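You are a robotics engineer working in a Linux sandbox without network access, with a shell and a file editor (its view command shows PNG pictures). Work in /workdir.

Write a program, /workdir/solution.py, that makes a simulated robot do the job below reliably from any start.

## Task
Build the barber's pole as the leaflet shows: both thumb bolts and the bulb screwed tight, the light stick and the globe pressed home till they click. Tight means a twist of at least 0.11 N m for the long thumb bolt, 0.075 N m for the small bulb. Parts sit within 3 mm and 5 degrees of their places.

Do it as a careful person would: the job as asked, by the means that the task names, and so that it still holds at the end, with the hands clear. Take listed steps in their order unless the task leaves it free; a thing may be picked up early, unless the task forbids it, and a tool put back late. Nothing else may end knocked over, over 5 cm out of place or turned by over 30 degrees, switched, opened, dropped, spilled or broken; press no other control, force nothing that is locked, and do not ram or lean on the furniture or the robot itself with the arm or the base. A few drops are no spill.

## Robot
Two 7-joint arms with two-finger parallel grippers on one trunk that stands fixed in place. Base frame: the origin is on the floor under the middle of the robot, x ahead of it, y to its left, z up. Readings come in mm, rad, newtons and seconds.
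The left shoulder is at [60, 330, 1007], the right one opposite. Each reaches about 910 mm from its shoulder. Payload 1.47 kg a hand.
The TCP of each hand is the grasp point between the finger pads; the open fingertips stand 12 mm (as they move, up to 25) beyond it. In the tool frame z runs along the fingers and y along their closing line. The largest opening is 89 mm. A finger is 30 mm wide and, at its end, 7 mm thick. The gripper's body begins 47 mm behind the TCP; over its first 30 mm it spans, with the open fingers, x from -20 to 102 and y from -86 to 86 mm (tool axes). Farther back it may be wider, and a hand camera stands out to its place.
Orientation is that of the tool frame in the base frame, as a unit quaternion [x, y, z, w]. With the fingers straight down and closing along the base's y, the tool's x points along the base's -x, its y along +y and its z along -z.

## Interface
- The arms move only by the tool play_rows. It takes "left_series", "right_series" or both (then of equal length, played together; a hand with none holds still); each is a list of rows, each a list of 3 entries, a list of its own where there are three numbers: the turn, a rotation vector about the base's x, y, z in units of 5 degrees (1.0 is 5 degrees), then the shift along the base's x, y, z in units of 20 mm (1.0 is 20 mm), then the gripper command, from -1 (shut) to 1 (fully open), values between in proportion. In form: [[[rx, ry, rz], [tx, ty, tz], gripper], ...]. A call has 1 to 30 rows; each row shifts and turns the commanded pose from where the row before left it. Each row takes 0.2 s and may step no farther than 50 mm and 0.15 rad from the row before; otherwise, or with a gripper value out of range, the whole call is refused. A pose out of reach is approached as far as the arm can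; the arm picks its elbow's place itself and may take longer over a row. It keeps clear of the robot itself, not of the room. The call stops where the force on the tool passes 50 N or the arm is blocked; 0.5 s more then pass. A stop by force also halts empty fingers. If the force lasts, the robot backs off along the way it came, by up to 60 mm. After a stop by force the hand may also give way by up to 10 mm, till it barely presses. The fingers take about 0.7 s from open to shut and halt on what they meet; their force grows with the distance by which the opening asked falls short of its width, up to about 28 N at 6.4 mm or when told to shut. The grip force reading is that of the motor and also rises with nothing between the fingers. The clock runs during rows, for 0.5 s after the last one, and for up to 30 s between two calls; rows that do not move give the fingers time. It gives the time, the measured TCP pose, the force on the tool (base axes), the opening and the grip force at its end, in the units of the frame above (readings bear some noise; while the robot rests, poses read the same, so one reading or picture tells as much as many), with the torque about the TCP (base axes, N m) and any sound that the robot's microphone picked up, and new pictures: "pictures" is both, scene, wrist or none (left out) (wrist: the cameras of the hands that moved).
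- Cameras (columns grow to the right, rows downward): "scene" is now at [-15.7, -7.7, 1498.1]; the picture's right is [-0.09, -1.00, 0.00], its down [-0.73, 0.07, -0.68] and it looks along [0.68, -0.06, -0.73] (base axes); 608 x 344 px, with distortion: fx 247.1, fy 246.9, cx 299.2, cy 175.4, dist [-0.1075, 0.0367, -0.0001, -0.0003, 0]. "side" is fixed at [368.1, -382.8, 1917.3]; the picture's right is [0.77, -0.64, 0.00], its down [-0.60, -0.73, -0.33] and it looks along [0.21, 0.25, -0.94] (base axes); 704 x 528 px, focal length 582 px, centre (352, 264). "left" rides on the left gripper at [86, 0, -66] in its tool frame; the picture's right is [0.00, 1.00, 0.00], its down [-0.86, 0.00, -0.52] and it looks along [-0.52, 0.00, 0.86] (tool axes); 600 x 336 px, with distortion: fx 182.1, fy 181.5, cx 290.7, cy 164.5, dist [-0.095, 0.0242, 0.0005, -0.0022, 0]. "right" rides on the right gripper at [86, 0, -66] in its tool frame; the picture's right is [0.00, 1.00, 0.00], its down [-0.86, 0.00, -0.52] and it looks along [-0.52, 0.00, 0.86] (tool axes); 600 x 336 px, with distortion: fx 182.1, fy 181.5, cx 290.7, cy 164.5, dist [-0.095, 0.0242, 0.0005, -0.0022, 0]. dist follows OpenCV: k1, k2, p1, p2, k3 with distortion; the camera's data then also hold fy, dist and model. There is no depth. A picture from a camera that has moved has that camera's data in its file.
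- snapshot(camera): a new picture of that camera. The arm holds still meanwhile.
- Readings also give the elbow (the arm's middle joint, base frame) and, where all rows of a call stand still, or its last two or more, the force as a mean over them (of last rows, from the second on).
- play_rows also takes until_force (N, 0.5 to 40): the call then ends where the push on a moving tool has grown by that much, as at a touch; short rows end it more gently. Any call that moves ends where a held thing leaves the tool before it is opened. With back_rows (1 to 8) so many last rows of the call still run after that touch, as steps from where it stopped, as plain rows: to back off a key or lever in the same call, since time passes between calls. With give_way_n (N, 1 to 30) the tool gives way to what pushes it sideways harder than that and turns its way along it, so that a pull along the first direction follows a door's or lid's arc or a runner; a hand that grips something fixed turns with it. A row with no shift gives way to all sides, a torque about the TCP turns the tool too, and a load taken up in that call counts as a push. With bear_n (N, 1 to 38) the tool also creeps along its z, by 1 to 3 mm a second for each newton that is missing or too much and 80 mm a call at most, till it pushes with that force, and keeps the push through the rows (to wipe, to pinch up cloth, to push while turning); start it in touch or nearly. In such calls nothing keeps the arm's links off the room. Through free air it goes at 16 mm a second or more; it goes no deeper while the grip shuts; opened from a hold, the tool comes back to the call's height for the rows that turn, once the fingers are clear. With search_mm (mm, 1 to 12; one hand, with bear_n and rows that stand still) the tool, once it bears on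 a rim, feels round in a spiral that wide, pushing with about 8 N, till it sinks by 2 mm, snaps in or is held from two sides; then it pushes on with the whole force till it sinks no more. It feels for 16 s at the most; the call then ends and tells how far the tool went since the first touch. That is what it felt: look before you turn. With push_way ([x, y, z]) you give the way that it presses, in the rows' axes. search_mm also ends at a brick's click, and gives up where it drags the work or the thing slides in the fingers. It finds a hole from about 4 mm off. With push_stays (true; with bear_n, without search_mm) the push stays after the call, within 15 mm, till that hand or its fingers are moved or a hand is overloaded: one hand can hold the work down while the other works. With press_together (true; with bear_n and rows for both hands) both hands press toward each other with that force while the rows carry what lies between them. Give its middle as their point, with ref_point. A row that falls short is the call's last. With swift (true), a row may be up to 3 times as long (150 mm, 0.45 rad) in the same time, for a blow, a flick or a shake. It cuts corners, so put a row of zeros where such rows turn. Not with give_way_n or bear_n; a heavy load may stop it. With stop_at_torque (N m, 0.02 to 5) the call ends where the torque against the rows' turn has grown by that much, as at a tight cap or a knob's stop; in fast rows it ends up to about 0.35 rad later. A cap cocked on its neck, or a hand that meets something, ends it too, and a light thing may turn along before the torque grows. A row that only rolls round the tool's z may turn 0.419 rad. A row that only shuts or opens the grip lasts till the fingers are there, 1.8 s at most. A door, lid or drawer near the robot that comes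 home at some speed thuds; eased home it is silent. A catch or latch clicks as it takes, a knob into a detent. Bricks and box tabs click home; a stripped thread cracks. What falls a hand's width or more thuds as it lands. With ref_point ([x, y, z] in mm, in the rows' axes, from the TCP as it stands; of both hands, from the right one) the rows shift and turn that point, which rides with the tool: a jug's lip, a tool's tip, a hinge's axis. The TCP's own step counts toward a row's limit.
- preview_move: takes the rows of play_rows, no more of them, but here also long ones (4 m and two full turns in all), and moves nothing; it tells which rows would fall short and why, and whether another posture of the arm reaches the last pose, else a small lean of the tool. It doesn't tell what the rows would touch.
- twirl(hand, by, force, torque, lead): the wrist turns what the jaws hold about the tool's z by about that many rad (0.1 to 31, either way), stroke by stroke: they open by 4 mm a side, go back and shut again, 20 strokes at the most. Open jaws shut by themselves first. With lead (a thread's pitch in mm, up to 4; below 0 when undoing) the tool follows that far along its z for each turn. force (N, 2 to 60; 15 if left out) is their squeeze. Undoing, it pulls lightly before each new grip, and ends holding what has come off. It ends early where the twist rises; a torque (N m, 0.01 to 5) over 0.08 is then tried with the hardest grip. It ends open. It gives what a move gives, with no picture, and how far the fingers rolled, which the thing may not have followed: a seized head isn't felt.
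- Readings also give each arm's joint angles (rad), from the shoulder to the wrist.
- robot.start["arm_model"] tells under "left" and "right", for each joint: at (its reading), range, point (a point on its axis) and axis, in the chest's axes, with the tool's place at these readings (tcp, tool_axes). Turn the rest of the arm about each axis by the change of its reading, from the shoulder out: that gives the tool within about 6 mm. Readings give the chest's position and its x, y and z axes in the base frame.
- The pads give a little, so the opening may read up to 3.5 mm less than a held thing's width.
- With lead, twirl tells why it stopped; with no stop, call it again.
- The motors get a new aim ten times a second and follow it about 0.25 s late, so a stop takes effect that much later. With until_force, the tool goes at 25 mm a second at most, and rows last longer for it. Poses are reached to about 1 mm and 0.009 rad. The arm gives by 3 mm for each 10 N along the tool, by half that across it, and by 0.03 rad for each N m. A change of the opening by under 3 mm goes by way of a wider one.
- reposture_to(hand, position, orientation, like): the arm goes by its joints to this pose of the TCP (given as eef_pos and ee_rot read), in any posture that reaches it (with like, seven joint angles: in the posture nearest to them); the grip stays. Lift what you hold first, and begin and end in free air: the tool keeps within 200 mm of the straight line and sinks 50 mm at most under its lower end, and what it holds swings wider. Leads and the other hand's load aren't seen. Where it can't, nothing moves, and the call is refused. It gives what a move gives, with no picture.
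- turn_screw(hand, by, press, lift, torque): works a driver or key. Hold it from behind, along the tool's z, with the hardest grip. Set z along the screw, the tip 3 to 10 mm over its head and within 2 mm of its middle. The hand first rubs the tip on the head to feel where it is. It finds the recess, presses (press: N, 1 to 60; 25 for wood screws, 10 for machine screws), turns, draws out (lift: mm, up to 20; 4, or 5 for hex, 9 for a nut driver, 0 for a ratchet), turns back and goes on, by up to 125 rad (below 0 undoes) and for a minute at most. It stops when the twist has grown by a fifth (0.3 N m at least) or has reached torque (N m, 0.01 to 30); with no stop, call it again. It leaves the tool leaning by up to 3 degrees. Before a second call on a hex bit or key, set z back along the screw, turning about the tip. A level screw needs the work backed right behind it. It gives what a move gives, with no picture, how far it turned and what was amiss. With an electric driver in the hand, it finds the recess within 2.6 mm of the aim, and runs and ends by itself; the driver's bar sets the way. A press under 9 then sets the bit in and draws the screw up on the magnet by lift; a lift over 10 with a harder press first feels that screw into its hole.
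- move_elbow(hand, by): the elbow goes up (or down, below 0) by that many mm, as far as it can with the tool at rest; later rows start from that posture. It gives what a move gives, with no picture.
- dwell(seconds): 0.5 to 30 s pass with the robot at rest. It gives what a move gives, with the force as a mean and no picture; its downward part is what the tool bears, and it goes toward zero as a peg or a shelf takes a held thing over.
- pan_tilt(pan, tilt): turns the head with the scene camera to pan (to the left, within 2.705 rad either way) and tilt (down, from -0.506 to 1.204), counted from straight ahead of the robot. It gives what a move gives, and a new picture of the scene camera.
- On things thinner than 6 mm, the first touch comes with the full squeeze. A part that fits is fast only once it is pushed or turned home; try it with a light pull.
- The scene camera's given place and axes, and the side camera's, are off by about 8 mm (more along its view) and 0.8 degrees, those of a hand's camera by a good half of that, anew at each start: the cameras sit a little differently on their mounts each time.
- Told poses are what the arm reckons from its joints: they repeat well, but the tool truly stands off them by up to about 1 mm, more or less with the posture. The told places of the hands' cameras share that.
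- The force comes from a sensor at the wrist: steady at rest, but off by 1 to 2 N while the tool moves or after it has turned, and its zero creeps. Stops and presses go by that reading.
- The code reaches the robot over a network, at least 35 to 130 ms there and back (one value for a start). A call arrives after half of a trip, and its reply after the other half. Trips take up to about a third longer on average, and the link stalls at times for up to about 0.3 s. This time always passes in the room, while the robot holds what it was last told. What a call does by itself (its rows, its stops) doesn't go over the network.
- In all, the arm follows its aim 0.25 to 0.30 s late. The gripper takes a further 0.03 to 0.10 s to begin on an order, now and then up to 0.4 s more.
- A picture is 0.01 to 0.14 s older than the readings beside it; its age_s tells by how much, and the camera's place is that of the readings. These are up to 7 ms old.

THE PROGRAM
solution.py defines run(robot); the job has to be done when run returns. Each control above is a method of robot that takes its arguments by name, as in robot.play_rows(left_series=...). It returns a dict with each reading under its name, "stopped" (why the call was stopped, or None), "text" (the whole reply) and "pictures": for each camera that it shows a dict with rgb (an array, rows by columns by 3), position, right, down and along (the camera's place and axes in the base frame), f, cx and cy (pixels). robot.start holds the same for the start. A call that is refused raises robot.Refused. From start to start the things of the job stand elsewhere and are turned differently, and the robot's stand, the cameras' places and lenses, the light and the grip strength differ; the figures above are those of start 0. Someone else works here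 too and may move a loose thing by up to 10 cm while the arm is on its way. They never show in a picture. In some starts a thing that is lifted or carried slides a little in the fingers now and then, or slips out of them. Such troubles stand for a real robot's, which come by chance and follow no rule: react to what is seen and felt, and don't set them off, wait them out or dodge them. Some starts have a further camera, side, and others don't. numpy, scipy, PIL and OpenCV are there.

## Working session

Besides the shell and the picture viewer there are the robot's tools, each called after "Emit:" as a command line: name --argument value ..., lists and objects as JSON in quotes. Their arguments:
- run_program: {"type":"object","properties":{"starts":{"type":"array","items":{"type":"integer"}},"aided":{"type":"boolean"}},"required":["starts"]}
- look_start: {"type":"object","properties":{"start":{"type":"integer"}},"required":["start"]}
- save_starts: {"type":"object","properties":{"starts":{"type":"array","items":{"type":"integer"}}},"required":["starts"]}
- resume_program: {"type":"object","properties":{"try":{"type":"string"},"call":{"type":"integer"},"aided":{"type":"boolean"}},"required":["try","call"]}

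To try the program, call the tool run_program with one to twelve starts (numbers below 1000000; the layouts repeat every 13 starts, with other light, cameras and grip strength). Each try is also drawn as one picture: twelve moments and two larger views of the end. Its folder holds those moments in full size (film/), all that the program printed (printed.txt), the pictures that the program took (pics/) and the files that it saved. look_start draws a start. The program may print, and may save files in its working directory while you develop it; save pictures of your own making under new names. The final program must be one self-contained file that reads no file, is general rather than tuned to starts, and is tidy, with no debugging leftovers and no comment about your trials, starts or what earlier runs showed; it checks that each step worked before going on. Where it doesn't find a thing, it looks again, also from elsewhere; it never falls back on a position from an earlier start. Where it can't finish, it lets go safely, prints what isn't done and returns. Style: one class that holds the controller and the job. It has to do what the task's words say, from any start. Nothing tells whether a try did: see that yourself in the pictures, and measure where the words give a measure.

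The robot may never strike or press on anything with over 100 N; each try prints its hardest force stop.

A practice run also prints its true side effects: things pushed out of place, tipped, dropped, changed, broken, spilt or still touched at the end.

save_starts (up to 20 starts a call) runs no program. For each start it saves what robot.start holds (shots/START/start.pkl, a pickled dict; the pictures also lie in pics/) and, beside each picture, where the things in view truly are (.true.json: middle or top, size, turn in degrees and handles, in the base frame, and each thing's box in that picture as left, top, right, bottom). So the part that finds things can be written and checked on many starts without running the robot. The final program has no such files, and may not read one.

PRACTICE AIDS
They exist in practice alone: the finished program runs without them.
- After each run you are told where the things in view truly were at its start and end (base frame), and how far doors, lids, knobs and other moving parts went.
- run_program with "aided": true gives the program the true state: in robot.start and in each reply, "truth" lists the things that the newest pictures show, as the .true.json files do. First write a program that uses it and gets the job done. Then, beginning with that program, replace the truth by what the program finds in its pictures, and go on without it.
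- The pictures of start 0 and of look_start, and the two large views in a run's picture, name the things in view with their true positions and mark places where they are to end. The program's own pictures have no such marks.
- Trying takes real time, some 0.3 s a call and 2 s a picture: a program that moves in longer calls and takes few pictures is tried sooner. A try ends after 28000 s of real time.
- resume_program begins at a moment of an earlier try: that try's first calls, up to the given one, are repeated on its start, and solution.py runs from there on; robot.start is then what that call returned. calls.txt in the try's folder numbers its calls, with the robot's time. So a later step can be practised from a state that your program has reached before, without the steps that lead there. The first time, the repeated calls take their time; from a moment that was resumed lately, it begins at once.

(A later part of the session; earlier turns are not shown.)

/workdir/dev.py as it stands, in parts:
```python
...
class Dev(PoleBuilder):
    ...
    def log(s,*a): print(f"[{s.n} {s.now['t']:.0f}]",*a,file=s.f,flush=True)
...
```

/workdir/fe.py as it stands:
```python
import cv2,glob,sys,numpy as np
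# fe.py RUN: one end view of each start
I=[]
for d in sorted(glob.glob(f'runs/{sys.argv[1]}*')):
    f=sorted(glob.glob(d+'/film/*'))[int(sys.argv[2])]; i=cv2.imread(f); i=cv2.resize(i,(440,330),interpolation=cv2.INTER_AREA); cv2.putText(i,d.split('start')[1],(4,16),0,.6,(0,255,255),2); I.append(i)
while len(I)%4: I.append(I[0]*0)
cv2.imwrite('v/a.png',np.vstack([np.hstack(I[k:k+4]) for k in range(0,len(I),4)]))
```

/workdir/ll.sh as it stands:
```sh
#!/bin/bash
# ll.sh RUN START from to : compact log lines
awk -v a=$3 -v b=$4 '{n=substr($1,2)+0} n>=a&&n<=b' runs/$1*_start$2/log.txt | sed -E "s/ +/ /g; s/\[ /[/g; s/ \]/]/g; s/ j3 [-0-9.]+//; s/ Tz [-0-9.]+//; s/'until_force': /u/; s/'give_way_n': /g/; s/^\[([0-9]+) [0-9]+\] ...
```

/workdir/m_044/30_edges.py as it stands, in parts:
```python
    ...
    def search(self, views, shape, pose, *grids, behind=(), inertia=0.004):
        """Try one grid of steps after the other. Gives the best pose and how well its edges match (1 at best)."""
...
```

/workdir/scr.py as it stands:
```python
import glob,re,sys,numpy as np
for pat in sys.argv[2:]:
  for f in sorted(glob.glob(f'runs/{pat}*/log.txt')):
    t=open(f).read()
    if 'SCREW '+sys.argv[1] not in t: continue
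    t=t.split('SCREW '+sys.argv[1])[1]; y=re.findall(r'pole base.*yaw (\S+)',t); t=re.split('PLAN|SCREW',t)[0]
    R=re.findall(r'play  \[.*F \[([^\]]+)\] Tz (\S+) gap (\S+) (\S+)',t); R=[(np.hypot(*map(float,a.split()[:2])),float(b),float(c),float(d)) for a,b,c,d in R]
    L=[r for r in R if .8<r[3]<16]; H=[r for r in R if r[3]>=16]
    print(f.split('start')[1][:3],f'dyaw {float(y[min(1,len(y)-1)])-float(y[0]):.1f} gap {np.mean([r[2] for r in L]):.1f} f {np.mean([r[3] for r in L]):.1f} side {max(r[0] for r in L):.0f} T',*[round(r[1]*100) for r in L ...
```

Emit:
run_program --starts '[198,200,201,202,203,204,205,212]'

```text
start 198: the program ran to its end; ended at 1456 s after 808 calls; force stops 0; side effects: none; picture: runs/045_start198/film.png
truly, at the start (base frame, mm): drive ring middle [573.0, 279.0, 750.0], turned -13.0 degrees; striped drum middle [569.0, -5.0, 799.0], turned 164.0 degrees; top bush middle [749.0, 462.0, 748.0], turned -92.0 degrees; clear tube middle [591.0, 168.0, 815.0], turned 82.0 degrees; brass collar middle [674.0, 323.0, 749.0], turned -176.0 degrees; hollow pillar middle [734.0, -291.0, 820.0], turned -90.0 degrees; hollow pillar middle [734.0, -343.0, 820.0], turned -90.0 degrees; pole crown middle [712.0, 172.0, 759.0], turned -25.0 degrees; name plate middle [668.0, -207.0, 766.0], turned -90.0 degrees; light stick middle [670.0, -343.0, 813.0], turned -90.0 degrees; long thumb bolt middle [734.0, -187.0, 835.0], turned -90.0 degrees; long thumb bolt middle [734.0, -239.0, 835.0], turned -90.0 degrees; small bulb middle [867.0, -238.0, 761.0], turned -153.0 degrees; white globe middle [567.0, -163.0, 772.0], turned 97.0 degrees; pole parts stand middle [701.0, -265.0, 774.0], turned -90.0 degrees; pole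 base middle [700.0, 10.0, 769.0], turned -90.0 degrees
truly, at the end (base frame, mm): drive ring middle [700.0, 10.0, 793.0], turned -38.0 degrees; striped drum middle [700.0, 11.0, 847.0], turned 161.0 degrees; top bush middle [700.0, 10.0, 908.0], turned -163.0 degrees; clear tube middle [700.0, 10.0, 851.0], turned 71.0 degrees; brass collar middle [699.0, 11.0, 785.0], turned 159.0 degrees; hollow pillar middle [700.0, -36.0, 855.0], turned -40.0 degrees; hollow pillar middle [700.0, 54.0, 855.0], turned -90.0 degrees; pole crown middle [700.0, 9.0, 939.0], turned -91.0 degrees; name plate middle [655.0, 10.0, 793.0], turned -90.0 degrees; light stick middle [700.0, 10.0, 847.0], turned -60.0 degrees; long thumb bolt middle [700.0, -35.0, 865.0], turned -98.0 degrees; long thumb bolt middle [700.0, 55.0, 865.0], turned -83.0 degrees; small bulb middle [700.0, 9.0, 966.0], turned -133.0 degrees; white globe middle [700.0, 9.0, 976.0], turned 117.0 degrees; pop screen middle [660.0, 546.0, 824.0], turned -90.0 degrees; pole parts stand middle [701.0, -265.0, 774.0], turned -90.0 degrees
the ring is not where it was
the crown slipped from the fingers
the plate slipped from the fingers
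end {'ring': 15, 'plate': 18}

start 200: the program ran to its end; ended at 1697 s after 886 calls; force stops 0; side effects: none; picture: runs/045_start200/film.png
truly, at the start (base frame, mm): drive ring middle [649.0, -129.0, 750.0], turned -35.0 degrees; striped drum middle [538.0, 166.0, 799.0], turned -66.0 degrees; top bush middle [554.0, 321.0, 748.0], turned -30.0 degrees; clear tube middle [807.0, 436.0, 815.0], turned 110.0 degrees; brass collar middle [632.0, 332.0, 749.0], turned 94.0 degrees; hollow pillar middle [739.0, -300.0, 820.0], turned -80.0 degrees; hollow pillar middle [749.0, -351.0, 820.0], turned -80.0 degrees; pole crown middle [670.0, 188.0, 759.0], turned 147.0 degrees; name plate middle [660.0, -229.0, 766.0], turned -80.0 degrees; light stick middle [686.0, -363.0, 813.0], turned -80.0 degrees; long thumb bolt middle [721.0, -198.0, 835.0], turned -80.0 degrees; long thumb bolt middle [730.0, -249.0, 835.0], turned -80.0 degrees; small bulb middle [559.0, -34.0, 761.0], turned -8.0 degrees; white globe middle [862.0, -90.0, 772.0], turned 129.0 degrees; pole base middle [700.0, 10.0, 769.0], turned -90.0 degrees
truly, at the end (base frame, mm): drive ring middle [700.0, 9.0, 793.0], turned -35.0 degrees; striped drum middle [701.0, 9.0, 847.0], turned -77.0 degrees; top bush middle [700.0, 9.0, 908.0], turned -73.0 degrees; clear tube middle [701.0, 9.0, 851.0], turned 67.0 degrees; brass collar middle [701.0, 10.0, 785.0], turned 65.0 degrees; hollow pillar middle [700.0, -35.0, 855.0], turned -41.0 degrees; hollow pillar middle [700.0, 55.0, 855.0], turned -80.0 degrees; pole crown middle [700.0, 10.0, 939.0], turned 89.0 degrees; name plate middle [655.0, 10.0, 793.0], turned -90.0 degrees; light stick middle [700.0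, 10.0, 847.0], turned -45.0 degrees; long thumb bolt middle [699.0, -35.0, 865.0], turned -85.0 degrees; long thumb bolt middle [701.0, 55.0, 865.0], turned -87.0 degrees; small bulb middle [700.0, 10.0, 966.0], turned -11.0 degrees; white globe middle [700.0, 10.0, 976.0], turned 139.0 degrees; pop screen middle [660.0, 546.0, 824.0], turned -90.0 degrees; pole parts stand middle [702.0, -280.0, 774.0], turned -80.0 degrees
the stick slipped from the fingers
the bush is not where it was
the bush slipped from the fingers
the plate slipped from the fingers
end {'stick': 20, 'bush': 17, 'plate': 19}

start 201: the program ran to its end; ended at 1188 s after 630 calls; force stops 0; side effects: none; picture: runs/045_start201/film.png
truly, at the start (base frame, mm): drive ring middle [774.0, 307.0, 750.0], turned 105.0 degrees; striped drum middle [701.0, 81.0, 799.0], turned 168.0 degrees; top bush middle [575.0, 63.0, 748.0], turned 32.0 degrees; clear tube middle [561.0, 271.0, 815.0], turned 28.0 degrees; brass collar middle [700.0, 178.0, 749.0], turned 108.0 degrees; hollow pillar middle [648.0, -397.0, 820.0], turned -90.0 degrees; hollow pillar middle [647.0, -449.0, 820.0], turned -90.0 degrees; pole crown middle [548.0, -129.0, 759.0], turned 169.0 degrees; name plate middle [582.0, -313.0, 766.0], turned -90.0 degrees; light stick middle [583.0, -449.0, 813.0], turned -90.0 degrees; long thumb bolt middle [648.0, -293.0, 835.0], turned -90.0 degrees; long thumb bolt middle [648.0, -345.0, 835.0], turned -90.0 degrees; small bulb middle [843.0, -141.0, 761.0], turned 27.0 degrees; white globe middle [791.0, -342.0, 772.0], turned 35.0 degrees; pole base middle [700.0, -90.0, 769.0], turned -90.0 degrees; pop screen middle [660.0, 446.0, 824.0], turned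 -90.0 degrees
truly, at the end (base frame, mm): drive ring middle [700.0, -90.0, 793.0], turned 54.0 degrees; striped drum middle [700.0, -90.0, 847.0], turned 157.0 degrees; top bush middle [700.0, -90.0, 908.0], turned 11.0 degrees; clear tube middle [700.0, -90.0, 851.0], turned -8.0 degrees; brass collar middle [700.0, -90.0, 785.0], turned 90.0 degrees; hollow pillar middle [699.0, -136.0, 855.0], turned -50.0 degrees; hollow pillar middle [700.0, -45.0, 855.0], turned -80.0 degrees; pole crown middle [699.0, -91.0, 939.0], turned 89.0 degrees; name plate middle [655.0, -90.0, 793.0], turned -91.0 degrees; light stick middle [700.0, -90.0, 847.0], turned -60.0 degrees; long thumb bolt middle [699.0, -135.0, 865.0], turned -89.0 degrees; long thumb bolt middle [700.0, -45.0, 865.0], turned -99.0 degrees; small bulb middle [699.0, -91.0, 966.0], turned 17.0 degrees; white globe middle [699.0, -91.0, 976.0], turned 74.0 degrees; pop screen middle [660.0, 446.0, 824.0], turned -90.0 degrees; pole parts stand middle [615.0, -371.0, 774.0], turned -90.0 degrees
the tube hangs badly in the fingers
end {'tube': 18, 'bolt 2': 13}

start 202: the program ran to its end; ended at 1183 s after 643 calls; force stops 0; side effects: none; picture: runs/045_start202/film.png
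truly, at the start (base frame, mm): drive ring middle [712.0, 343.0, 750.0], turned -139.0 degrees; striped drum middle [550.0, 287.0, 799.0], turned 178.0 degrees; top bush middle [850.0, 250.0, 748.0], turned 152.0 degrees; clear tube middle [590.0, 110.0, 815.0], turned 81.0 degrees; brass collar middle [643.0, 264.0, 749.0], turned 6.0 degrees; hollow pillar middle [713.0, -331.0, 820.0], turned -87.0 degrees; hollow pillar middle [715.0, -383.0, 820.0], turned -87.0 degrees; pole crown middle [750.0, 111.0, 759.0], turned 21.0 degrees; name plate middle [643.0, -250.0, 766.0], turned -87.0 degrees; light stick middle [651.0, -386.0, 813.0], turned -87.0 degrees; long thumb bolt middle [708.0, -227.0, 835.0], turned -87.0 degrees; long thumb bolt middle [710.0, -279.0, 835.0], turned -87.0 degrees; small bulb middle [556.0, -191.0, 761.0], turned 93.0 degrees; white globe middle [873.0, -317.0, 772.0], turned 46.0 degrees; pole parts stand middle [679.0, -307.0, 774.0], turned -87.0 degrees; pole base middle [700.0, -40.0, 769.0], turned -90.0 degrees
truly, at the end (base frame, mm): drive ring middle [701.0, -40.0, 793.0], turned 164.0 degrees; striped drum middle [701.0, -41.0, 847.0], turned 157.0 degrees; top bush middle [701.0, -40.0, 908.0], turned 131.0 degrees; clear tube middle [701.0, -40.0, 851.0], turned 70.0 degrees; brass collar middle [700.0, -40.0, 785.0], turned -17.0 degrees; hollow pillar middle [700.0, -86.0, 855.0], turned -51.0 degrees; hollow pillar middle [701.0, 4.0, 855.0], turned -81.0 degrees; pole crown middle [700.0, -41.0, 939.0], turned 90.0 degrees; name plate middle [655.0, -39.0, 793.0], turned -92.0 degrees; light stick middle [700.0, -40.0, 847.0], turned -61.0 degrees; long thumb bolt middle [700.0, -85.0, 865.0], turned -108.0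 degrees; long thumb bolt middle [701.0, 5.0, 865.0], turned -87.0 degrees; small bulb middle [700.0, -41.0, 966.0], turned 92.0 degrees; white globe middle [700.0, -41.0, 976.0], turned 75.0 degrees; pop screen middle [660.0, 496.0, 824.0], turned -90.0 degrees; pole parts stand middle [679.0, -307.0, 774.0], turned -87.0 degrees
the ring is not where it was
end {}

start 203: the program ran to its end; ended at 1240 s after 691 calls; force stops 0; side effects: none; picture: runs/045_start203/film.png
truly, at the start (base frame, mm): drive ring middle [579.0, -52.0, 750.0], turned 124.0 degrees; striped drum middle [671.0, 75.0, 799.0], turned -165.0 degrees; top bush middle [632.0, 313.0, 748.0], turned 13.0 degrees; clear tube middle [789.0, 328.0, 815.0], turned 11.0 degrees; brass collar middle [621.0, 223.0, 749.0], turned -20.0 degrees; hollow pillar middle [691.0, -316.0, 820.0], turned -90.0 degrees; hollow pillar middle [690.0, -368.0, 820.0], turned -90.0 degrees; pole crown middle [576.0, 84.0, 759.0], turned -85.0 degrees; name plate middle [625.0, -232.0, 766.0], turned -90.0 degrees; light stick middle [626.0, -368.0, 813.0], turned -90.0 degrees; long thumb bolt middle [691.0, -212.0, 835.0], turned -90.0 degrees; long thumb bolt middle [691.0, -264.0, 835.0], turned -90.0 degrees; small bulb middle [807.0, -365.0, 761.0], turned -154.0 degrees; white globe middle [548.0, -191.0, 772.0], turned 63.0 degrees; pole parts stand middle [658.0, -290.0, 774.0], turned -90.0 degrees; pole base middle [700.0, -90.0, 769.0], turned -90.0 degrees
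truly, at the end (base frame, mm): drive ring middle [700.0, -90.0, 793.0], turned 135.0 degrees; striped drum middle [701.0, -90.0, 847.0], turned -176.0 degrees; top bush middle [700.0, -90.0, 908.0], turned -18.0 degrees; clear tube middle [700.0, -89.0, 851.0], turned -19.0 degrees; brass collar middle [700.0, -90.0, 785.0], turned -42.0 degrees; hollow pillar middle [699.0, -135.0, 855.0], turned -50.0 degrees; hollow pillar middle [700.0, -45.0, 855.0], turned -90.0 degrees; pole crown middle [700.0, -90.0, 939.0], turned -90.0 degrees; name plate middle [655.0, -90.0, 793.0], turned -91.0 degrees; light stick middle [700.0, -90.0, 847.0], turned -70.0 degrees; long thumb bolt middle [700.0, -135.0, 865.0], turned -110.0 degrees; long thumb bolt middle [700.0, -45.0, 865.0], turned -95.0 degrees; small bulb middle [700.0, -90.0, 966.0], turned -134.0 degrees; white globe middle [700.0, -90.0, 976.0], turned 83.0 degrees; pop screen middle [660.0, 446.0, 824.0], turned -90.0 degrees; square post middle [690.0, 504.0, 819.0], turned -90.0 degrees
the ring is not where it was
end {'stick': 26}

start 204: the program ran to its end; ended at 1075 s after 585 calls; force stops 0; side effects: none; picture: runs/045_start204/film.png
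truly, at the start (base frame, mm): drive ring middle [593.0, 316.0, 750.0], turned -179.0 degrees; striped drum middle [567.0, 177.0, 799.0], turned 166.0 degrees; top bush middle [578.0, 90.0, 748.0], turned 152.0 degrees; clear tube middle [540.0, 248.0, 815.0], turned -116.0 degrees; brass collar middle [694.0, 442.0, 749.0], turned 21.0 degrees; hollow pillar middle [737.0, -226.0, 820.0], turned -86.0 degrees; hollow pillar middle [741.0, -278.0, 820.0], turned -86.0 degrees; pole crown middle [717.0, 204.0, 759.0], turned -67.0 degrees; name plate middle [665.0, -147.0, 766.0], turned -86.0 degrees; light stick middle [677.0, -283.0, 813.0], turned -86.0 degrees; long thumb bolt middle [730.0, -123.0, 835.0], turned -86.0 degrees; long thumb bolt middle [734.0, -174.0, 835.0], turned -86.0 degrees; small bulb middle [876.0, -269.0, 761.0], turned 171.0 degrees; white globe middle [723.0, -442.0, 772.0], turned -6.0 degrees; pole base middle [700.0, 10.0, 769.0], turned -90.0 degrees; pomade tin middle [132.0, -500.0, 1119.0], turned 180.0 degrees
truly, at the end (base frame, mm): drive ring middle [701.0, 9.0, 793.0], turned -120.0 degrees; striped drum middle [701.0, 9.0, 847.0], turned -160.0 degrees; top bush middle [701.0, 10.0, 908.0], turned 140.0 degrees; clear tube middle [701.0, 9.0, 851.0], turned -137.0 degrees; brass collar middle [701.0, 10.0, 785.0], turned -28.0 degrees; hollow pillar middle [700.0, -35.0, 855.0], turned -40.0 degrees; hollow pillar middle [701.0, 55.0, 855.0], turned -90.0 degrees; pole crown middle [700.0, 10.0, 939.0], turned -90.0 degrees; name plate middle [655.0, 10.0, 793.0], turned -91.0 degrees; light stick middle [700.0, 10.0, 847.0], turned -60.0 degrees; long thumb bolt middle [700.0, -35.0, 865.0], turned -108.0 degrees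; long thumb bolt middle [700.0, 55.0, 865.0], turned -83.0 degrees; small bulb middle [700.0, 10.0, 966.0], turned -159.0 degrees; white globe middle [700.0, 10.0, 976.0], turned 50.0 degrees; pop screen middle [660.0, 546.0, 824.0], turned -90.0 degrees; pole parts stand middle [703.0, -203.0, 774.0], turned -86.0 degrees
end {'plate': 14}

start 205: the program ran to its end; ended at 1284 s after 707 calls; force stops 0; side effects: none; picture: runs/045_start205/film.png
truly, at the start (base frame, mm): drive ring middle [586.0, 307.0, 750.0], turned 97.0 degrees; striped drum middle [719.0, 345.0, 799.0], turned -14.0 degrees; top bush middle [817.0, -1.0, 748.0], turned 34.0 degrees; clear tube middle [590.0, 396.0, 815.0], turned 109.0 degrees; brass collar middle [588.0, 189.0, 749.0], turned 75.0 degrees; hollow pillar middle [749.0, -257.0, 820.0], turned -119.0 degrees; hollow pillar middle [724.0, -302.0, 820.0], turned -119.0 degrees; pole crown middle [726.0, 153.0, 759.0], turned 164.0 degrees; name plate middle [731.0, -152.0, 766.0], turned -119.0 degrees; light stick middle [667.0, -272.0, 813.0], turned -119.0 degrees; long thumb bolt middle [799.0, -166.0, 835.0], turned -119.0 degrees; long thumb bolt middle [774.0, -211.0, 835.0], turned -119.0 degrees; small bulb middle [607.0, -436.0, 761.0], turned 21.0 degrees; white globe middle [589.0, -332.0, 772.0], turned -179.0 degrees; pole base middle [700.0, 10.0, 769.0], turned -90.0 degrees
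truly, at the end (base frame, mm): drive ring middle [700.0, 9.0, 793.0], turned 53.0 degrees; striped drum middle [700.0, 10.0, 847.0], turned -55.0 degrees; top bush middle [700.0, 9.0, 908.0], turned 13.0 degrees; clear tube middle [700.0, 9.0, 851.0], turned 68.0 degrees; brass collar middle [700.0, 8.0, 785.0], turned 65.0 degrees; hollow pillar middle [698.0, -36.0, 855.0], turned -41.0 degrees; hollow pillar middle [701.0, 54.0, 855.0], turned -121.0 degrees; pole crown middle [699.0, 9.0, 939.0], turned 88.0 degrees; name plate middle [655.0, 11.0, 793.0], turned -92.0 degrees; light stick middle [700.0, 9.0, 847.0], turned -92.0 degrees; long thumb bolt middle [698.0, -36.0, 865.0], turned 168.0 degrees; long thumb bolt middle [702.0, 54.0, 865.0], turned -97.0 degrees; small bulb middle [699.0, 9.0, 966.0], turned 50.0 degrees; white globe middle [699.0, 9.0, 976.0], turned -140.0 degrees; pop screen middle [660.0, 546.0, 824.0], turned -90.0 degrees; pole parts stand middle [732.0, -218.0, 774.0], turned -119.0 degrees
the bolt 2 slipped from the fingers
end {'bolt 1': 17, 'bolt 2': 14}

start 212: the program ran to its end; ended at 1638 s after 924 calls; force stops 0; side effects: none; picture: runs/045_start212/film.png
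truly, at the start (base frame, mm): drive ring middle [781.0, -158.0, 750.0], turned -112.0 degrees; striped drum middle [822.0, -266.0, 799.0], turned 97.0 degrees; top bush middle [732.0, -223.0, 748.0], turned 77.0 degrees; clear tube middle [636.0, -227.0, 815.0], turned -133.0 degrees; brass collar middle [728.0, -48.0, 749.0], turned -68.0 degrees; hollow pillar middle [285.0, -576.0, 820.0], turned -131.0 degrees; hollow pillar middle [251.0, -615.0, 820.0], turned -131.0 degrees; pole crown middle [727.0, -370.0, 759.0], turned -12.0 degrees; name plate middle [289.0, -469.0, 766.0], turned -131.0 degrees; light stick middle [202.0, -573.0, 813.0], turned -131.0 degrees; long thumb bolt middle [352.0, -497.0, 835.0], turned -131.0 degrees; long thumb bolt middle [318.0, -536.0, 835.0], turned -131.0 degrees; small bulb middle [402.0, -719.0, 761.0], turned -117.0 degrees; white globe middle [499.0, -309.0, 772.0], turned -90.0 degrees; pole parts stand middle [277.0, -534.0, 774.0], turned -131.0 degrees; pomade tin middle [-225.0, -412.0, 1119.0], turned 135.0 degrees
truly, at the end (base frame, mm): drive ring middle [538.0, -452.0, 793.0], turned -103.0 degrees; striped drum middle [538.0, -452.0, 847.0], turned 77.0 degrees; top bush middle [538.0, -452.0, 908.0], turned 117.0 degrees; clear tube middle [538.0, -452.0, 851.0], turned -154.0 degrees; brass collar middle [537.0, -452.0, 785.0], turned -130.0 degrees; hollow pillar middle [506.0, -484.0, 855.0], turned -95.0 degrees; hollow pillar middle [570.0, -421.0, 855.0], turned 115.0 degrees; pole crown middle [538.0, -453.0, 939.0], turned 44.0 degrees; name plate middle [507.0, -420.0, 793.0], turned 45.0 degrees; light stick middle [538.0, -453.0, 847.0], turned -15.0 degrees; long thumb bolt middle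 [505.0, -484.0, 865.0], turned -152.0 degrees; long thumb bolt middle [570.0, -421.0, 865.0], turned -120.0 degrees; small bulb middle [538.0, -453.0, 966.0], turned -88.0 degrees; white globe middle [538.0, -453.0, 976.0], turned -68.0 degrees; pole base middle [538.0, -453.0, 769.0], turned -136.0 degrees
the globe is not where it was
end {'stick': 17, 'plate': 79}
```

```bash
cd /workdir && python fe.py 045 -1; for p in 'bolt 1' 'bolt 2' bulb; do python scr.py "$p" 045 2>&1 | cut -c1-150; done; awk '/PLAN plate/{f=1} f' runs/045_start212/log.txt | grep -v "   \. " | cut -c1-150
```

```text
198 dyaw 0.0 gap 19.8 f 5.9 side 5 T -3 -2 -3 -2 1 -3 | hard 0 11 15
200 dyaw -0.3 gap 19.5 f 5.9 side 1 T -2 2 2 -1 -1 4 | hard 4 8 12 15
201 dyaw -0.4 gap 19.6 f 9.0 side 3 T 0 0 -2 1 3 -2 | hard 4 11 14 16
202 dyaw 0.0 gap 19.9 f 7.7 side 5 T -2 1 -3 -3 -3 7 | hard 8 17
203 dyaw 0.1 gap 19.6 f 6.9 side 3 T 3 1 -1 3 1 2 | hard 1 11 15
204 dyaw -0.3 gap 19.6 f 7.5 side 4 T 2 1 -1 -1 2 6 | hard 6 13 17
205 dyaw -0.2 gap 19.7 f 7.6 side 3 T 0 2 -1 -2 -1 -3 | hard 3 14 14 12 5 5 10 11 16 19
212 dyaw 0.0 gap 19.9 f 9.3 side 3 T -2 -2 -2 -2 1 4 | hard 3 22
198 dyaw 0.2 gap 19.8 f 5.7 side 3 T -3 -3 -5 -3 -2 -2 | hard 10 18 23
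200 dyaw -1.3 gap 20.1 f 7.4 side 3 T 1 -1 -3 -2 1 -1 | hard 0 16
201 dyaw 0.4 gap 19.4 f 8.1 side 3 T 1 0 1 -2 -3 2 | hard 0 19
202 dyaw -0.6 gap 19.8 f 6.9 side 3 T -1 0 -2 0 0 0 | hard 3 18
203 dyaw -0.2 gap 19.2 f 5.8 side 1 T -1 2 -2 -2 1 -1 | hard -1 2 6 9 10 14
204 dyaw -0.3 gap 20.0 f 7.9 side 3 T -2 -1 -3 -3 0 -5 | hard 6 19 16 20
205 dyaw -1.1 gap 19.8 f 8.8 side 2 T 1 1 -2 1 1 -1 | hard -2 9 3 7 11 14 16
212 dyaw -0.4 gap 19.3 f 7.8 side 3 T -2 1 -3 -3 -2 -5 | hard 2 17
198 dyaw -1.4 gap 22.7 f 7.3 side 5 T -9 -7 4 | hard 1 32
200 dyaw 0.3 gap 22.7 f 6.5 side 5 T 0 3 10 | hard 1 31
201 dyaw 0.8 gap 21.8 f 5.8 side 4 T 2 -3 -1 | hard 1 16
202 dyaw 0.2 gap 22.3 f 5.9 side 2 T 0 0 5 | hard 3 42
203 dyaw 0.0 gap 21.4 f 5.1 side 1 T 0 -1 1 | hard -1 10 8 12
204 dyaw -1.2 gap 22.9 f 7.6 side 5 T 0 0 6 | hard 1 26
205 dyaw -0.5 gap 22.5 f 8.3 side 3 T -3 -2 6 | hard 1 23
212 dyaw 0.1 gap 22.0 f 5.5 side 1 T -2 -3 1 | hard 1 31
[585 1102] PLAN plate right  lean 5 take 139 put 0 0.4s [ 475.9 -317.5  742.2] cant 0 w50
[590 1120] sight plate  0.54 [ 289.6 -471.1  749. ] tilt [0. 0.] yaw -40.4 
[593 1124] sight plate  0.57 [ 289.8 -471.2  749. ] tilt [0. 0.] yaw -40.4 
[595 1126] hold plate  0.00 [ 289.6 -471.6  749. ] tilt [-0. -0.] yaw -40.4 
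[618 1162] examine plate  0.57 [ 476.9 -318.7  740. ] tilt [ 0.3 -0.3] yaw 133.8 
[618 1162]     mid [ 476.9 -318.8  757. ] az -48 tilt 0.4
[646 1197] scan rack 0.41 [ 277.8 -537.   739.2] [0. 0. 1.] yaw -40  2nd 0.10 17.0s
[646 1197] scan plate 0.60 [ 475.3 -320.5  739.2] [0. 0. 1.] yaw -47  2nd 0.31 12.7s
[662 1244] examine plate  0.57 [ 476.7 -318.5  739.2] tilt [0. 0.] yaw -46.6 
[662 1244]     mid [ 476.7 -318.5  756.2] az 0 tilt 0.0
[678 1270] examine plate  0.66 [ 477.5 -319.3  739. ] tilt [0. 0.] yaw -46.0 
[678 1270]     mid [ 477.5 -319.3  756. ] az 0 tilt 0.0
[678 1270] PLAN plate right  lean 60 take -46 put 0 0.0s None cant 0 w50
[683 1293] sight plate  0.70 [ 478.  -320.2  739. ] tilt [0. 0.] yaw -46.0 
[686 1297] sight plate  0.57 [ 478.2 -319.8  739. ] tilt [0. 0.] yaw -46.0 
[688 1299] hold plate  0.00 [ 478.1 -320.4  739. ] tilt [0.1 0.1] yaw -46.0 
[691 1303] hold plate  0.59 [ 464.6 -376.2  804.1] tilt [-0.1 -0.3] yaw -45.6 
[691 1303] pole base  0.46 [ 539.3 -453.2  739.2] tilt [0. 0.] yaw -45.9 
[691 1303] mouth base  0.00 [ 539.2 -453.6  739.2] tilt [0. 0.] yaw -45.7 
[703 1321] pole base  0.46 [ 536.9 -452.5  739.2] tilt [0. 0.] yaw -45.7 
[703 1321] seat plate dz 5.1 0.55 [ 504.3 -421.5  780.2] tilt [-0. -0.] yaw -45.9 
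[719 1338] examine plate  0.46 [ 505.7 -419.5  775. ] tilt [0. 0.] yaw -46.4 
[719 1338]     mid [ 505.7 -419.5  792. ] az 0 tilt 0.0
[747 1375] scan rack 0.42 [ 278.3 -536.   739.2] [0. 0. 1.] yaw -40  2nd 0.10 14.9s
[747 1375] scan plate 0.08 [ 760.3 -177.5  739.2] [0. 0. 1.] yaw -58  2nd 0.08 12.0s
[747 1375] scan plate 0.68 [1031.8   34.   739.2] [0. 0. 1.] yaw -45  2nd 0.45 6.3s
[752 1412] examine plate  0.21 [1021.7   18.7  739. ] tilt [0. 0.] yaw 68.4 
[752 1412]     mid [1021.7   18.7  756. ] az 0 tilt 0.0
[752 1412] PLAN plate right  lean 60 take -46 put 0 0.0s None cant 0 w50
[758 1431] sight plate  0.54 [ 505.2 -418.7  775. ] tilt [0. 0.] yaw -46.4 
[761 1436] sight plate  0.54 [ 509.  -418.6  775. ] tilt [0. 0.] yaw -46.4 
[763 1437] hold plate  0.00 [ 506.8 -421.1  775. ] tilt [0.1 0.1] yaw -46.4 
[766 1453] hold plate  0.58 [ 466.2 -379.2  807. ] tilt [-0. -0.] yaw -45.7 
[766 1453] pole base  0.46 [ 539.4 -453.1  739.2] tilt [0. 0.] yaw -45.9 
[766 1453] mouth base  0.00 [ 539.4 -453.4  739.2] tilt [0. 0.] yaw -45.6 
[822 1508] walls plate  -0.08 [ 507.4 -420.7  783.2] tilt [0.  0.1] yaw -45.8 
[828 1522] sag plate  -0.12 [ 512.6 -283.5  739.1] tilt [ 0.2 -0.3] yaw -32.2 
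[832 1528] hold plate  0.60 [ 465.5 -378.   805.4] tilt [-0.1 -0.3] yaw -45.4 
[832 1528] pole base  0.45 [ 539.2 -453.1  739.2] tilt [0. 0.] yaw -45.6 
[832 1528] mouth base  0.00 [ 539.3 -453.7  739.2] tilt [0. 0.] yaw -45.7 
[888 1583] walls plate  -0.09 [ 508.4 -421.6  783.3] tilt [-0.1  0.4] yaw -45.3 
[894 1598] sag plate  -0.06 [ 512.7 -284.   739.1] tilt [ 0.1 -0.1] yaw -32.9 
[898 1604] hold plate  0.60 [ 465.2 -377.   805.1] tilt [-0.2 -0.3] yaw -45.6 
[898 1604] pole base  0.46 [ 538.8 -453.1  739.2] tilt [0. 0.] yaw -45.7 
[898 1604] mouth base  0.00 [ 539.2 -453.7  739.2] tilt [0. 0.] yaw -45.7 
[922 1633] pole base  0.46 [ 537.3 -453.   739.2] tilt [0. 0.] yaw -45.7 
[922 1633] seat plate dz 3.0 0.57 [ 505.3 -421.1  778.1] tilt [0. 0.] yaw -45.9 
[922 1633] RESULT ok plate 3
[924 1638] shelf (148, 629)
```

View /workdir/v/a.png

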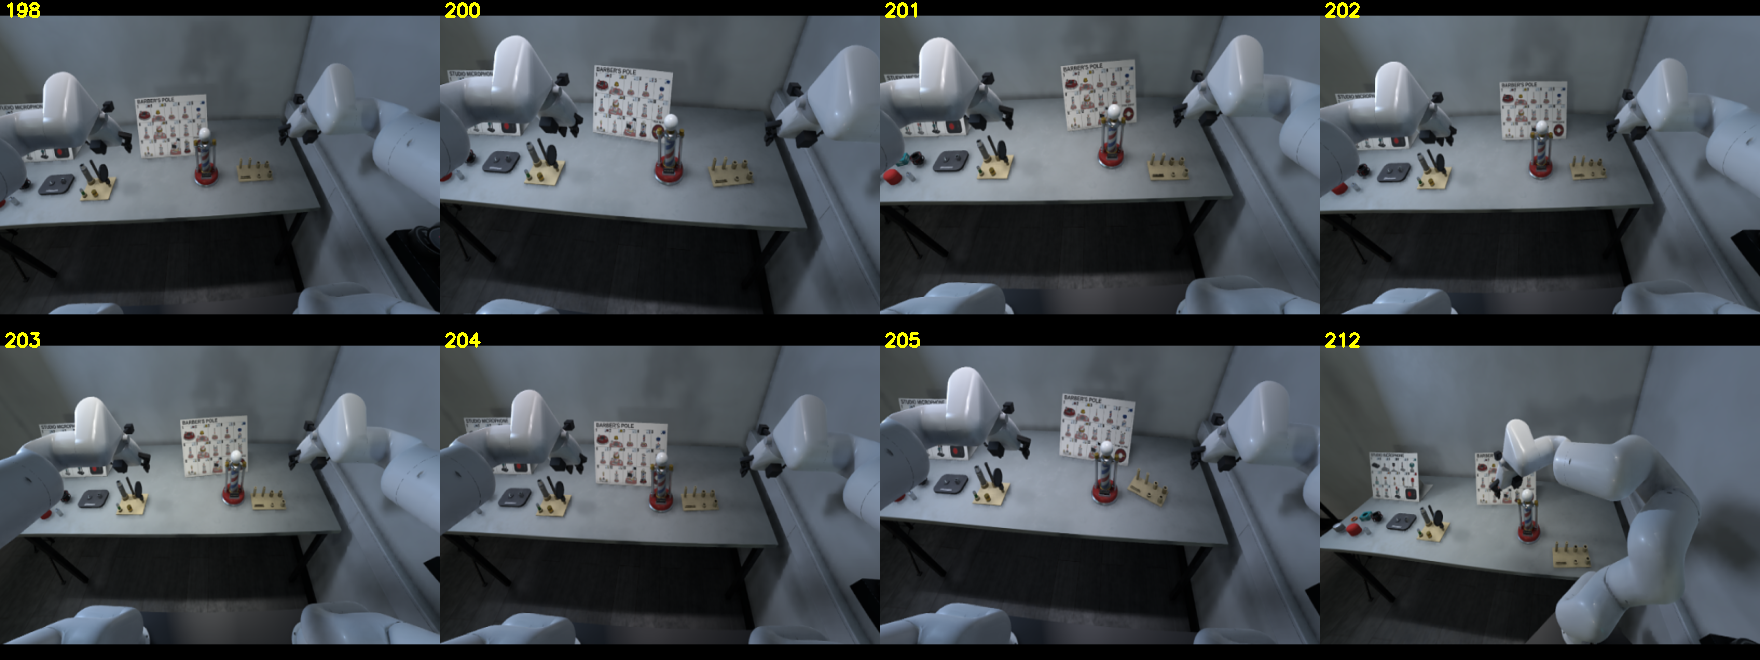

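```bash
cd /workdir && grep -h "seat plate" runs/03[3-8]*/log.txt runs/04*/log.txt | awk '{printf "%s/%s ", $6,$7}'; echo; bash ll.sh 045 212 691 703 125;  bash ll.sh 045 212 767 822 125 | grep STOP | sed 's/.*foot//' | tr '\n' ' '; echo;  bash ll.sh 045 212 833 888 125 | grep STOP | sed 's/.*foot//' | tr '\n' ' '; echo; bash ll.sh 045 212 899 920 125; python nv.py 045_start212 'seat plate|mouth.*plate|hold plate' 400; head -30 nv.py
```

```text
0.7/0.62 0.7/0.63 1.2/0.57 0.6/0.60 0.6/0.59 2.7/0.57 0.4/0.58 2.2/0.58 2.4/0.59 -0.8/0.64 0.5/0.59 0.6/0.60 -0.0/0.55 1.0/0.57 1.7/0.58 -0.8/0.59 1.4/0.56 1.6/0.57 1.6/0.58 -0.1/0.59 -0.2/0.55 0.8/0.58 -0.1/0.61 0.8/0.57 -4.3/0.48 1.1/0.58 -0.4/0.56 1.4/0.59 7.5/0.43 14.5/0.42 -0.1/0.57 -0.5/0.58 1.8/0.60 1.0/0.63 0.6/0.57 -0.2/0.64 1.1/0.54 -0.2/0.58 4.2/0.59 -0.1/0.59 1.0/0.55 0.9/0.64 0.8/0.57 0.4/0.60 0.4/0.61 -0.2/0.53 1.2/0.54 0.4/0.62 -0.4/0.56 0.0/0.61 0.9/0.59 -0.0/0.61 -0.1/0.56 0.8/0.62 5.1/0.55 3.0/0.57 
691 hold plate 0.59 [464.6 -376.2 804.1] tilt [-0.1 -0.3] yaw -45.6 
691 pole base 0.46 [539.3 -453.2 739.2] tilt [0 0] yaw -45.9 
691 mouth base 0.00 [539.2 -453.6 739.2] tilt [0 0] yaw -45.7 
692 r {u5} [504 -418.8 840.4] F [0.1 0 -0.4] gap 49.5 27.8 foot [-44.5 -1 64.2] 
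693 r {u3} [504.6 -417.7 834.5] F [0.1 -0.3 0.2] gap 49.5 27.7 foot [-44.8 0.1 58.3] 
694 r {u3} [504.6 -417.6 829.1] F [0 -0.1 -0.3] gap 49.5 27.4 foot [-44.9 0.2 52.9] 
695 r {u3} [504 -418.6 823.8] F [-0.3 0.3 -0.2] gap 49.5 28.3 foot [-44.6 -0.9 47.6] 
696 r {u3} [504.5 -418.3 811] F [0.2 -0.1 1.2] gap 49.5 27.9 foot [-44.5 -0.4 34.8] STOP
697 r [504.5 -418.3 811] F [0.2 -0.1 0.5] gap 53.7 0.1 
698 r [503.9 -418.3 855.7] F [-0.1 -0.5 -0.1] gap 53.7 0.1 
699 r [504.6 -418.3 1089] F [0.4 -0.1 -0.2] gap 53.7 0.0 
700  r repo [395.5 -397.9 1088.1] F [1.9 0.2 -1.4] gap 53.7 0.1 
701 r [395.5 -397.9 1088.1] F [1.8 0.1 -1.3] gap 88.4 0.1 
702 r [394.1 -397.7 933] F [1.5 0.3 -1.2] gap 88.4 0.0 
703 pole base 0.46 [536.9 -452.5 739.2] tilt [0 0] yaw -45.7 
703 seat plate dz 5.1 0.55 [504.3 -421.5 780.2] tilt [-0 -0] yaw -45.9 
 [-45.1 -0.1 43.8] STOP  [-43 -0.6 44.7] STOP  [-47 -0 44.7] STOP  [-44.4 1.3 44.7] STOP  [-45.4 -0.3 43.8] STOP  [-45.6 0.4 44.1] STOP  [-44.5 -1.6 43.6] STOP  [-41 0.4 44.8] STOP  [-42.2 0.4 44.8] STOP  [-44.6 1.3 44.7] STOP  [-45.6 1.3 44.9] STOP  [-47.7 1.2 44.8] STOP  [-48.6 0.1 44.9] STOP  [-48.6 -1.2 44.7] STOP  [-47 -1 44.9] STOP  [-44.3 -1.4 44] STOP  [-42.1 -1.5 44.9] STOP  [-45.4 -0 44] STOP 
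 [-44.8 -0 43.7] STOP  [-42.5 0.3 44.9] STOP  [-46.9 -0 44.9] STOP  [-43.8 0.9 44.8] STOP  [-45.2 -0.1 44] STOP  [-45 0.6 44.6] STOP  [-44.2 -1.2 44.6] STOP  [-41.6 0.5 44.9] STOP  [-41.4 0.8 45] STOP  [-43.9 1.9 44.9] STOP  [-45.7 1.7 44.9] STOP  [-48.1 1.7 44.7] STOP  [-49.1 -0.1 44.9] STOP  [-47.8 -1.1 45] STOP  [-45.9 -1.6 44.7] STOP  [-43.1 -1.4 44.9] STOP  [-42.2 -1.3 45] STOP  [-44.3 0.4 44.1] STOP 
899 r {u5} [501.4 -415.4 838.8] F [0 0.3 0.4] gap 49.9 27.8 foot [-44.3 -0.5 64.5] 
900 r {u3} [501.8 -415 832.5] F [0.2 -0.5 -0.3] gap 49.9 27.3 foot [-44.3 0.1 58.2] 
901 r {u3} [500.9 -414.6 827.2] F [-0.1 0.2 -0.1] gap 49.9 28.1 foot [-45.2 -0.3 52.9] 
902 r {u3} [501.5 -415.3 821.9] F [0 0 0.3] gap 49.9 27.7 foot [-44.3 -0.4 47.6] 
903 r {u3} [501.4 -415 818] F [0.1 0.7 -0.1] gap 49.9 27.8 foot [-44.6 -0.2 43.7] STOP
904 r [502.3 -414.2 820.5] F [0.1 0.1 -0.5] gap 49.9 28.0 foot [-44.6 1 46.2] 
905 r [502 -416.6 820.3] F [0 0.2 -0.4] gap 49.9 27.7 foot [-43.1 -0.9 46] 
906 r {u3} [501.6 -416.7 819.2] F [0.5 -0.3 0.7] gap 49.9 28.3 foot [-43.2 -1.3 44.9] STOP
907 r [501.7 -416.6 821.4] F [0.2 0.1 0.3] gap 49.9 27.6 foot [-43.3 -1.1 47.1] 
908 r [500.8 -413.4 821.4] F [0.6 -0.4 0.5] gap 49.9 27.4 foot [-46.2 0.4 47.1] 
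909 r {u3} [501 -414.6 817.8] F [0.6 -0.1 -0.2] gap 49.9 27.5 foot [-45.2 -0.2 43.5] STOP
910 r [500.9 -413.5 820.5] F [0.2 0.6 -0.2] gap 49.9 27.6 foot [-46.1 0.4 46.2] 
911 r [502.7 -415.3 820.5] F [0 0.1 0.1] gap 49.9 27.3 foot [-43.5 0.5 46.2] 
912 r {u3} [502.2 -414.9 818.7] F [-0.3 0.1 -0.2] gap 49.9 27.6 foot [-44.2 0.4 44.4] STOP
913 r [502 -415.2 821.1] F [0 -0.1 -0.4] gap 49.9 27.2 foot [-44 0.1 46.8] 
914 r [500.8 -415.4 821] F [0.1 0 -0.4] gap 49.9 27.6 foot [-44.7 -0.9 46.7] 
915 r {u3} [501.4 -414.9 810.1] F [0.4 0.1 0.7] gap 49.9 27.7 foot [-44.6 -0.1 35.8] STOP
916 r [500.5 -416 810.4] F [-0.4 0.3 0.2] gap 53.7 0.0 
917 r [500 -414.9 855.7] F [-0.3 -0.1 0.5] gap 53.7 0.2 
918 r [500.2 -415.1 1087.9] F [0 -0.1 0.3] gap 53.7 0.2 
919  r repo [395 -398.3 1088.7] F [1.2 0 -1] gap 53.7 0.0 
920 r [395 -398.3 1088.6] F [1 -0.1 -1.3] gap 88.9 0.0 
from off import *
# nv.py RUN regex [size]
im=[]; n=int(sys.argv[3]) if len(sys.argv)>3 else 300
for d,rec in load(sys.argv[1]):
    for r in rec:
        for tag,name,score,pose,shape,behind in r['notes']:
            t=f"{d.split('start')[1]}:{r['label']} {tag} {score:.2f}"
            if re.search(sys.argv[2],t):
                b=blank(); b.mount[r['hand']]=r['mount']; im.append(draw(b,mkview(b,r),shape,pose,n,behind,text=t))
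sheet(im[:(1800//n)*(1500//n)],1800//n)Traceback (most recent call last):
  File "/workdir/nv.py", line 10, in <module>
    sheet(im[:(1800//n)*(1500//n)],1800//n)
    ~~~~~^^^^^^^^^^^^^^^^^^^^^^^^^^^^^^^^^^
  File "/workdir/rv.py", line 9, in sheet
    cv2.imwrite(f,np.vstack([np.hstack(im[i:i+n]) for i in range(0,len(im),n)]))
                  ~~~~~~~~~^^^^^^^^^^^^^^^^^^^^^^^^^^^^^^^^^^^^^^^^^^^^^^^^^^^^
    return _nx.concatenate(arrs, 0, dtype=dtype, casting=casting)
           ~~~~~~~~~~~~~~~^^^^^^^^^^^^^^^^^^^^^^^^^^^^^^^^^^^^^^^
ValueError: need at least one array to concatenate
```

View /workdir/v/a.png

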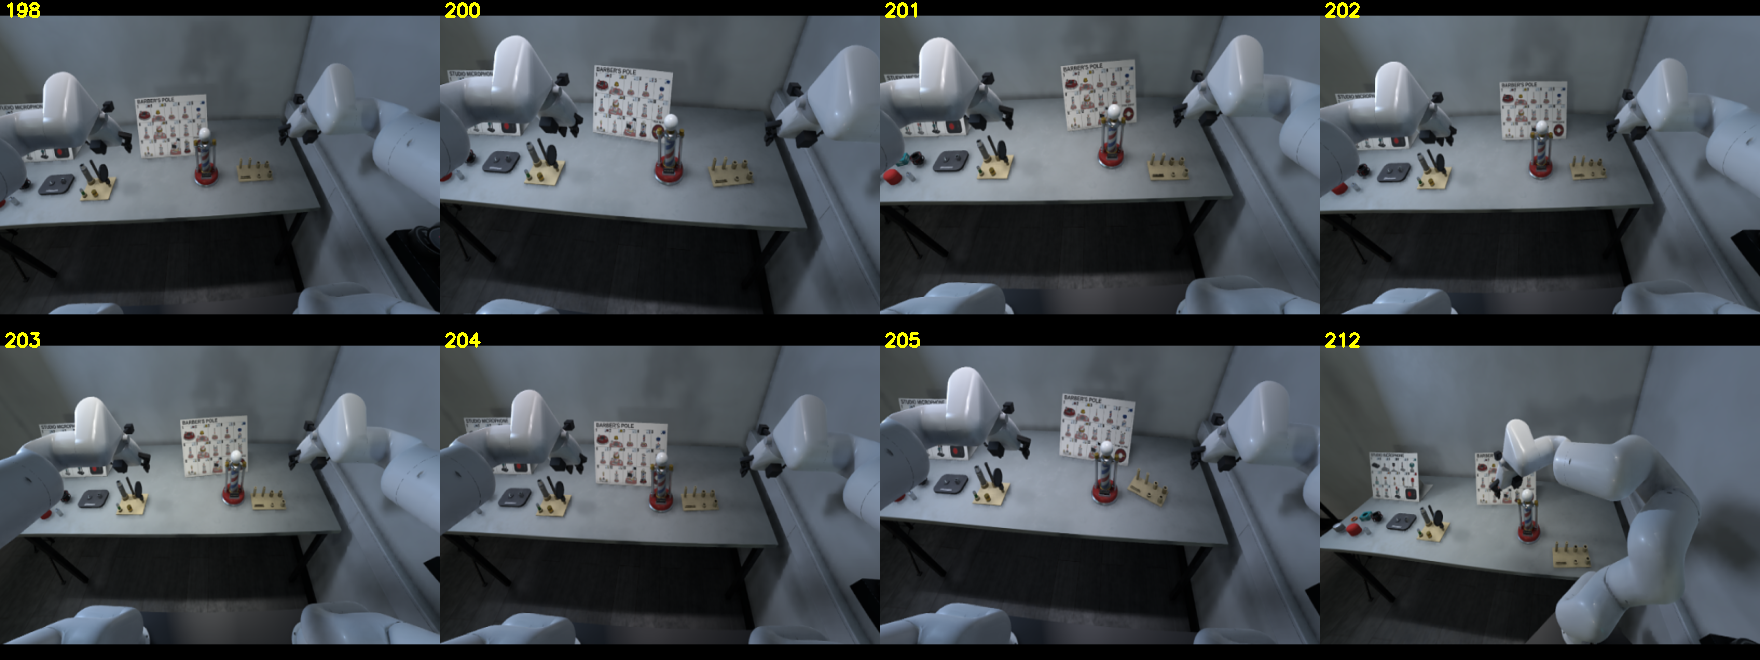

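```bash
cd /workdir && python - <<'E'
import glob,re,collections,numpy as np
D=collections.defaultdict(list)
for f in sorted(glob.glob('runs/03[34568]*/log.txt')+glob.glob('runs/04*/log.txt')):
    L=open(f).read().split('\n')
    for i,l in enumerate(L):
        m=re.search(r'\] seat (\w+).* dz ([-\d.]+) ([-\d.]+)',l)
        if m: D[m[1]].append((float(m[2]),float(m[3]),'RESULT ok' in L[i+1],f[5:-8]+l.split()[0]))
for k,v in D.items():
    ok=np.array([x[:2] for x in v if x[2]])
    print(k,len(ok),'dz',np.sort(ok[:,0])[[0,1,-3,-2,-1]],'score',np.sort(ok[:,1])[:4],'rejected',[(x[0],x[1],x[3]) for x in v if not x[2]])
P=collections.defaultdict(list)
for f in sorted(glob.glob('runs/03[34568]*/log.txt')+glob.glob('runs/04*/log.txt')):
    for l in open(f):
        m=re.search(r'\] (walls|sag) (\w+)( \d)?  ([-\d.]+)',l)
        if m: P[m[1],m[2]].append((f[14:-8],float(m[4])))
for k,v in sorted(P.items()): print(k,v)
E
```

```text
ring 56 dz [-1.7 -1.4  1.2  1.2  1.4] score [0.7  0.71 0.73 0.73] rejected []
stick 56 dz [-0.9 -0.9  0.7  1.2  1.5] score [0.5  0.5  0.53 0.53] rejected []
drum 56 dz [-1.6 -1.4  1.3  1.4  1.5] score [0.57 0.58 0.59 0.6 ] rejected []
bush 56 dz [-1.2 -1.1  0.4  1.2  1.2] score [0.67 0.68 0.68 0.68] rejected []
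tube 55 dz [-4.3 -3.2  2.5  3.4  3.6] score [0.37 0.37 0.38 0.38] rejected []
collar 55 dz [-1.9 -1.8  2.5  3.3  3.6] score [0.56 0.56 0.57 0.57] rejected []
pillar 110 dz [-3.3 -3.   1.8  1.9  1.9] score [0.44 0.45 0.46 0.46] rejected []
crown 55 dz [-2.2 -2.1  0.7  1.1  2.2] score [0.28 0.34 0.34 0.35] rejected []
bolt 109 dz [-1.4 -1.3  1.2  1.4  2. ] score [0.37 0.4  0.42 0.42] rejected [(-1.8, 0.21, '034_start151[415')]
bulb 51 dz [-3.1 -2.7 -1.3 -0.9 -0.5] score [0.4  0.42 0.42 0.43] rejected [(33.5, 0.12, '036_start166[650')]
globe 50 dz [-1.  -1.   0.5  0.5  0.8] score [0.5  0.51 0.52 0.53] rejected []
plate 50 dz [-4.3 -0.8  2.7  3.   4.2] score [0.48 0.53 0.54 0.54] rejected [(5.1, 0.55, '045_start212[703')]
('sag', 'bolt') [('141', -0.23), ('144', 22.35), ('151', 22.46), ('156', 23.13), ('201', 12.29)]
('sag', 'drum') [('196', 6.57)]
('sag', 'globe') [('150', 1.49), ('195', 16.9), ('195', 0.1)]
('sag', 'pillar') [('147', 0.06), ('169', 1.29), ('176', -0.58), ('190', 0.96), ('195', -0.12), ('198', 13.1)]
('sag', 'plate') [('152', -0.28), ('152', 0.2), ('212', -0.12), ('212', -0.06)]
('sag', 'stick') [('160', -0.63), ('160', 0.06), ('160', -0.07), ('186', -0.05), ('212', 0.84)]
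('sag', 'tube') [('145', 0.26), ('166', 5.61), ('167', -16.9), ('167', -16.1), ('177', -0.78), ('201', 27.32)]
('walls', 'bulb') [('166', -0.07)]
('walls', 'bush') [('177', 0.61)]
('walls', 'drum') [('196', 1.93)]
('walls', 'plate') [('152', 0.07), ('152', 0.12), ('152', 0.01), ('156', 0.7), ('212', -0.08), ('212', -0.09)]
('walls', 'stick') [('160', 0.72), ('160', 0.71), ('160', 0.52)]
('walls', 'tube') [('146', 3.28), ('150', 0.52), ('161', 2.46), ('167', -0.1), ('167', 0.06)]
```

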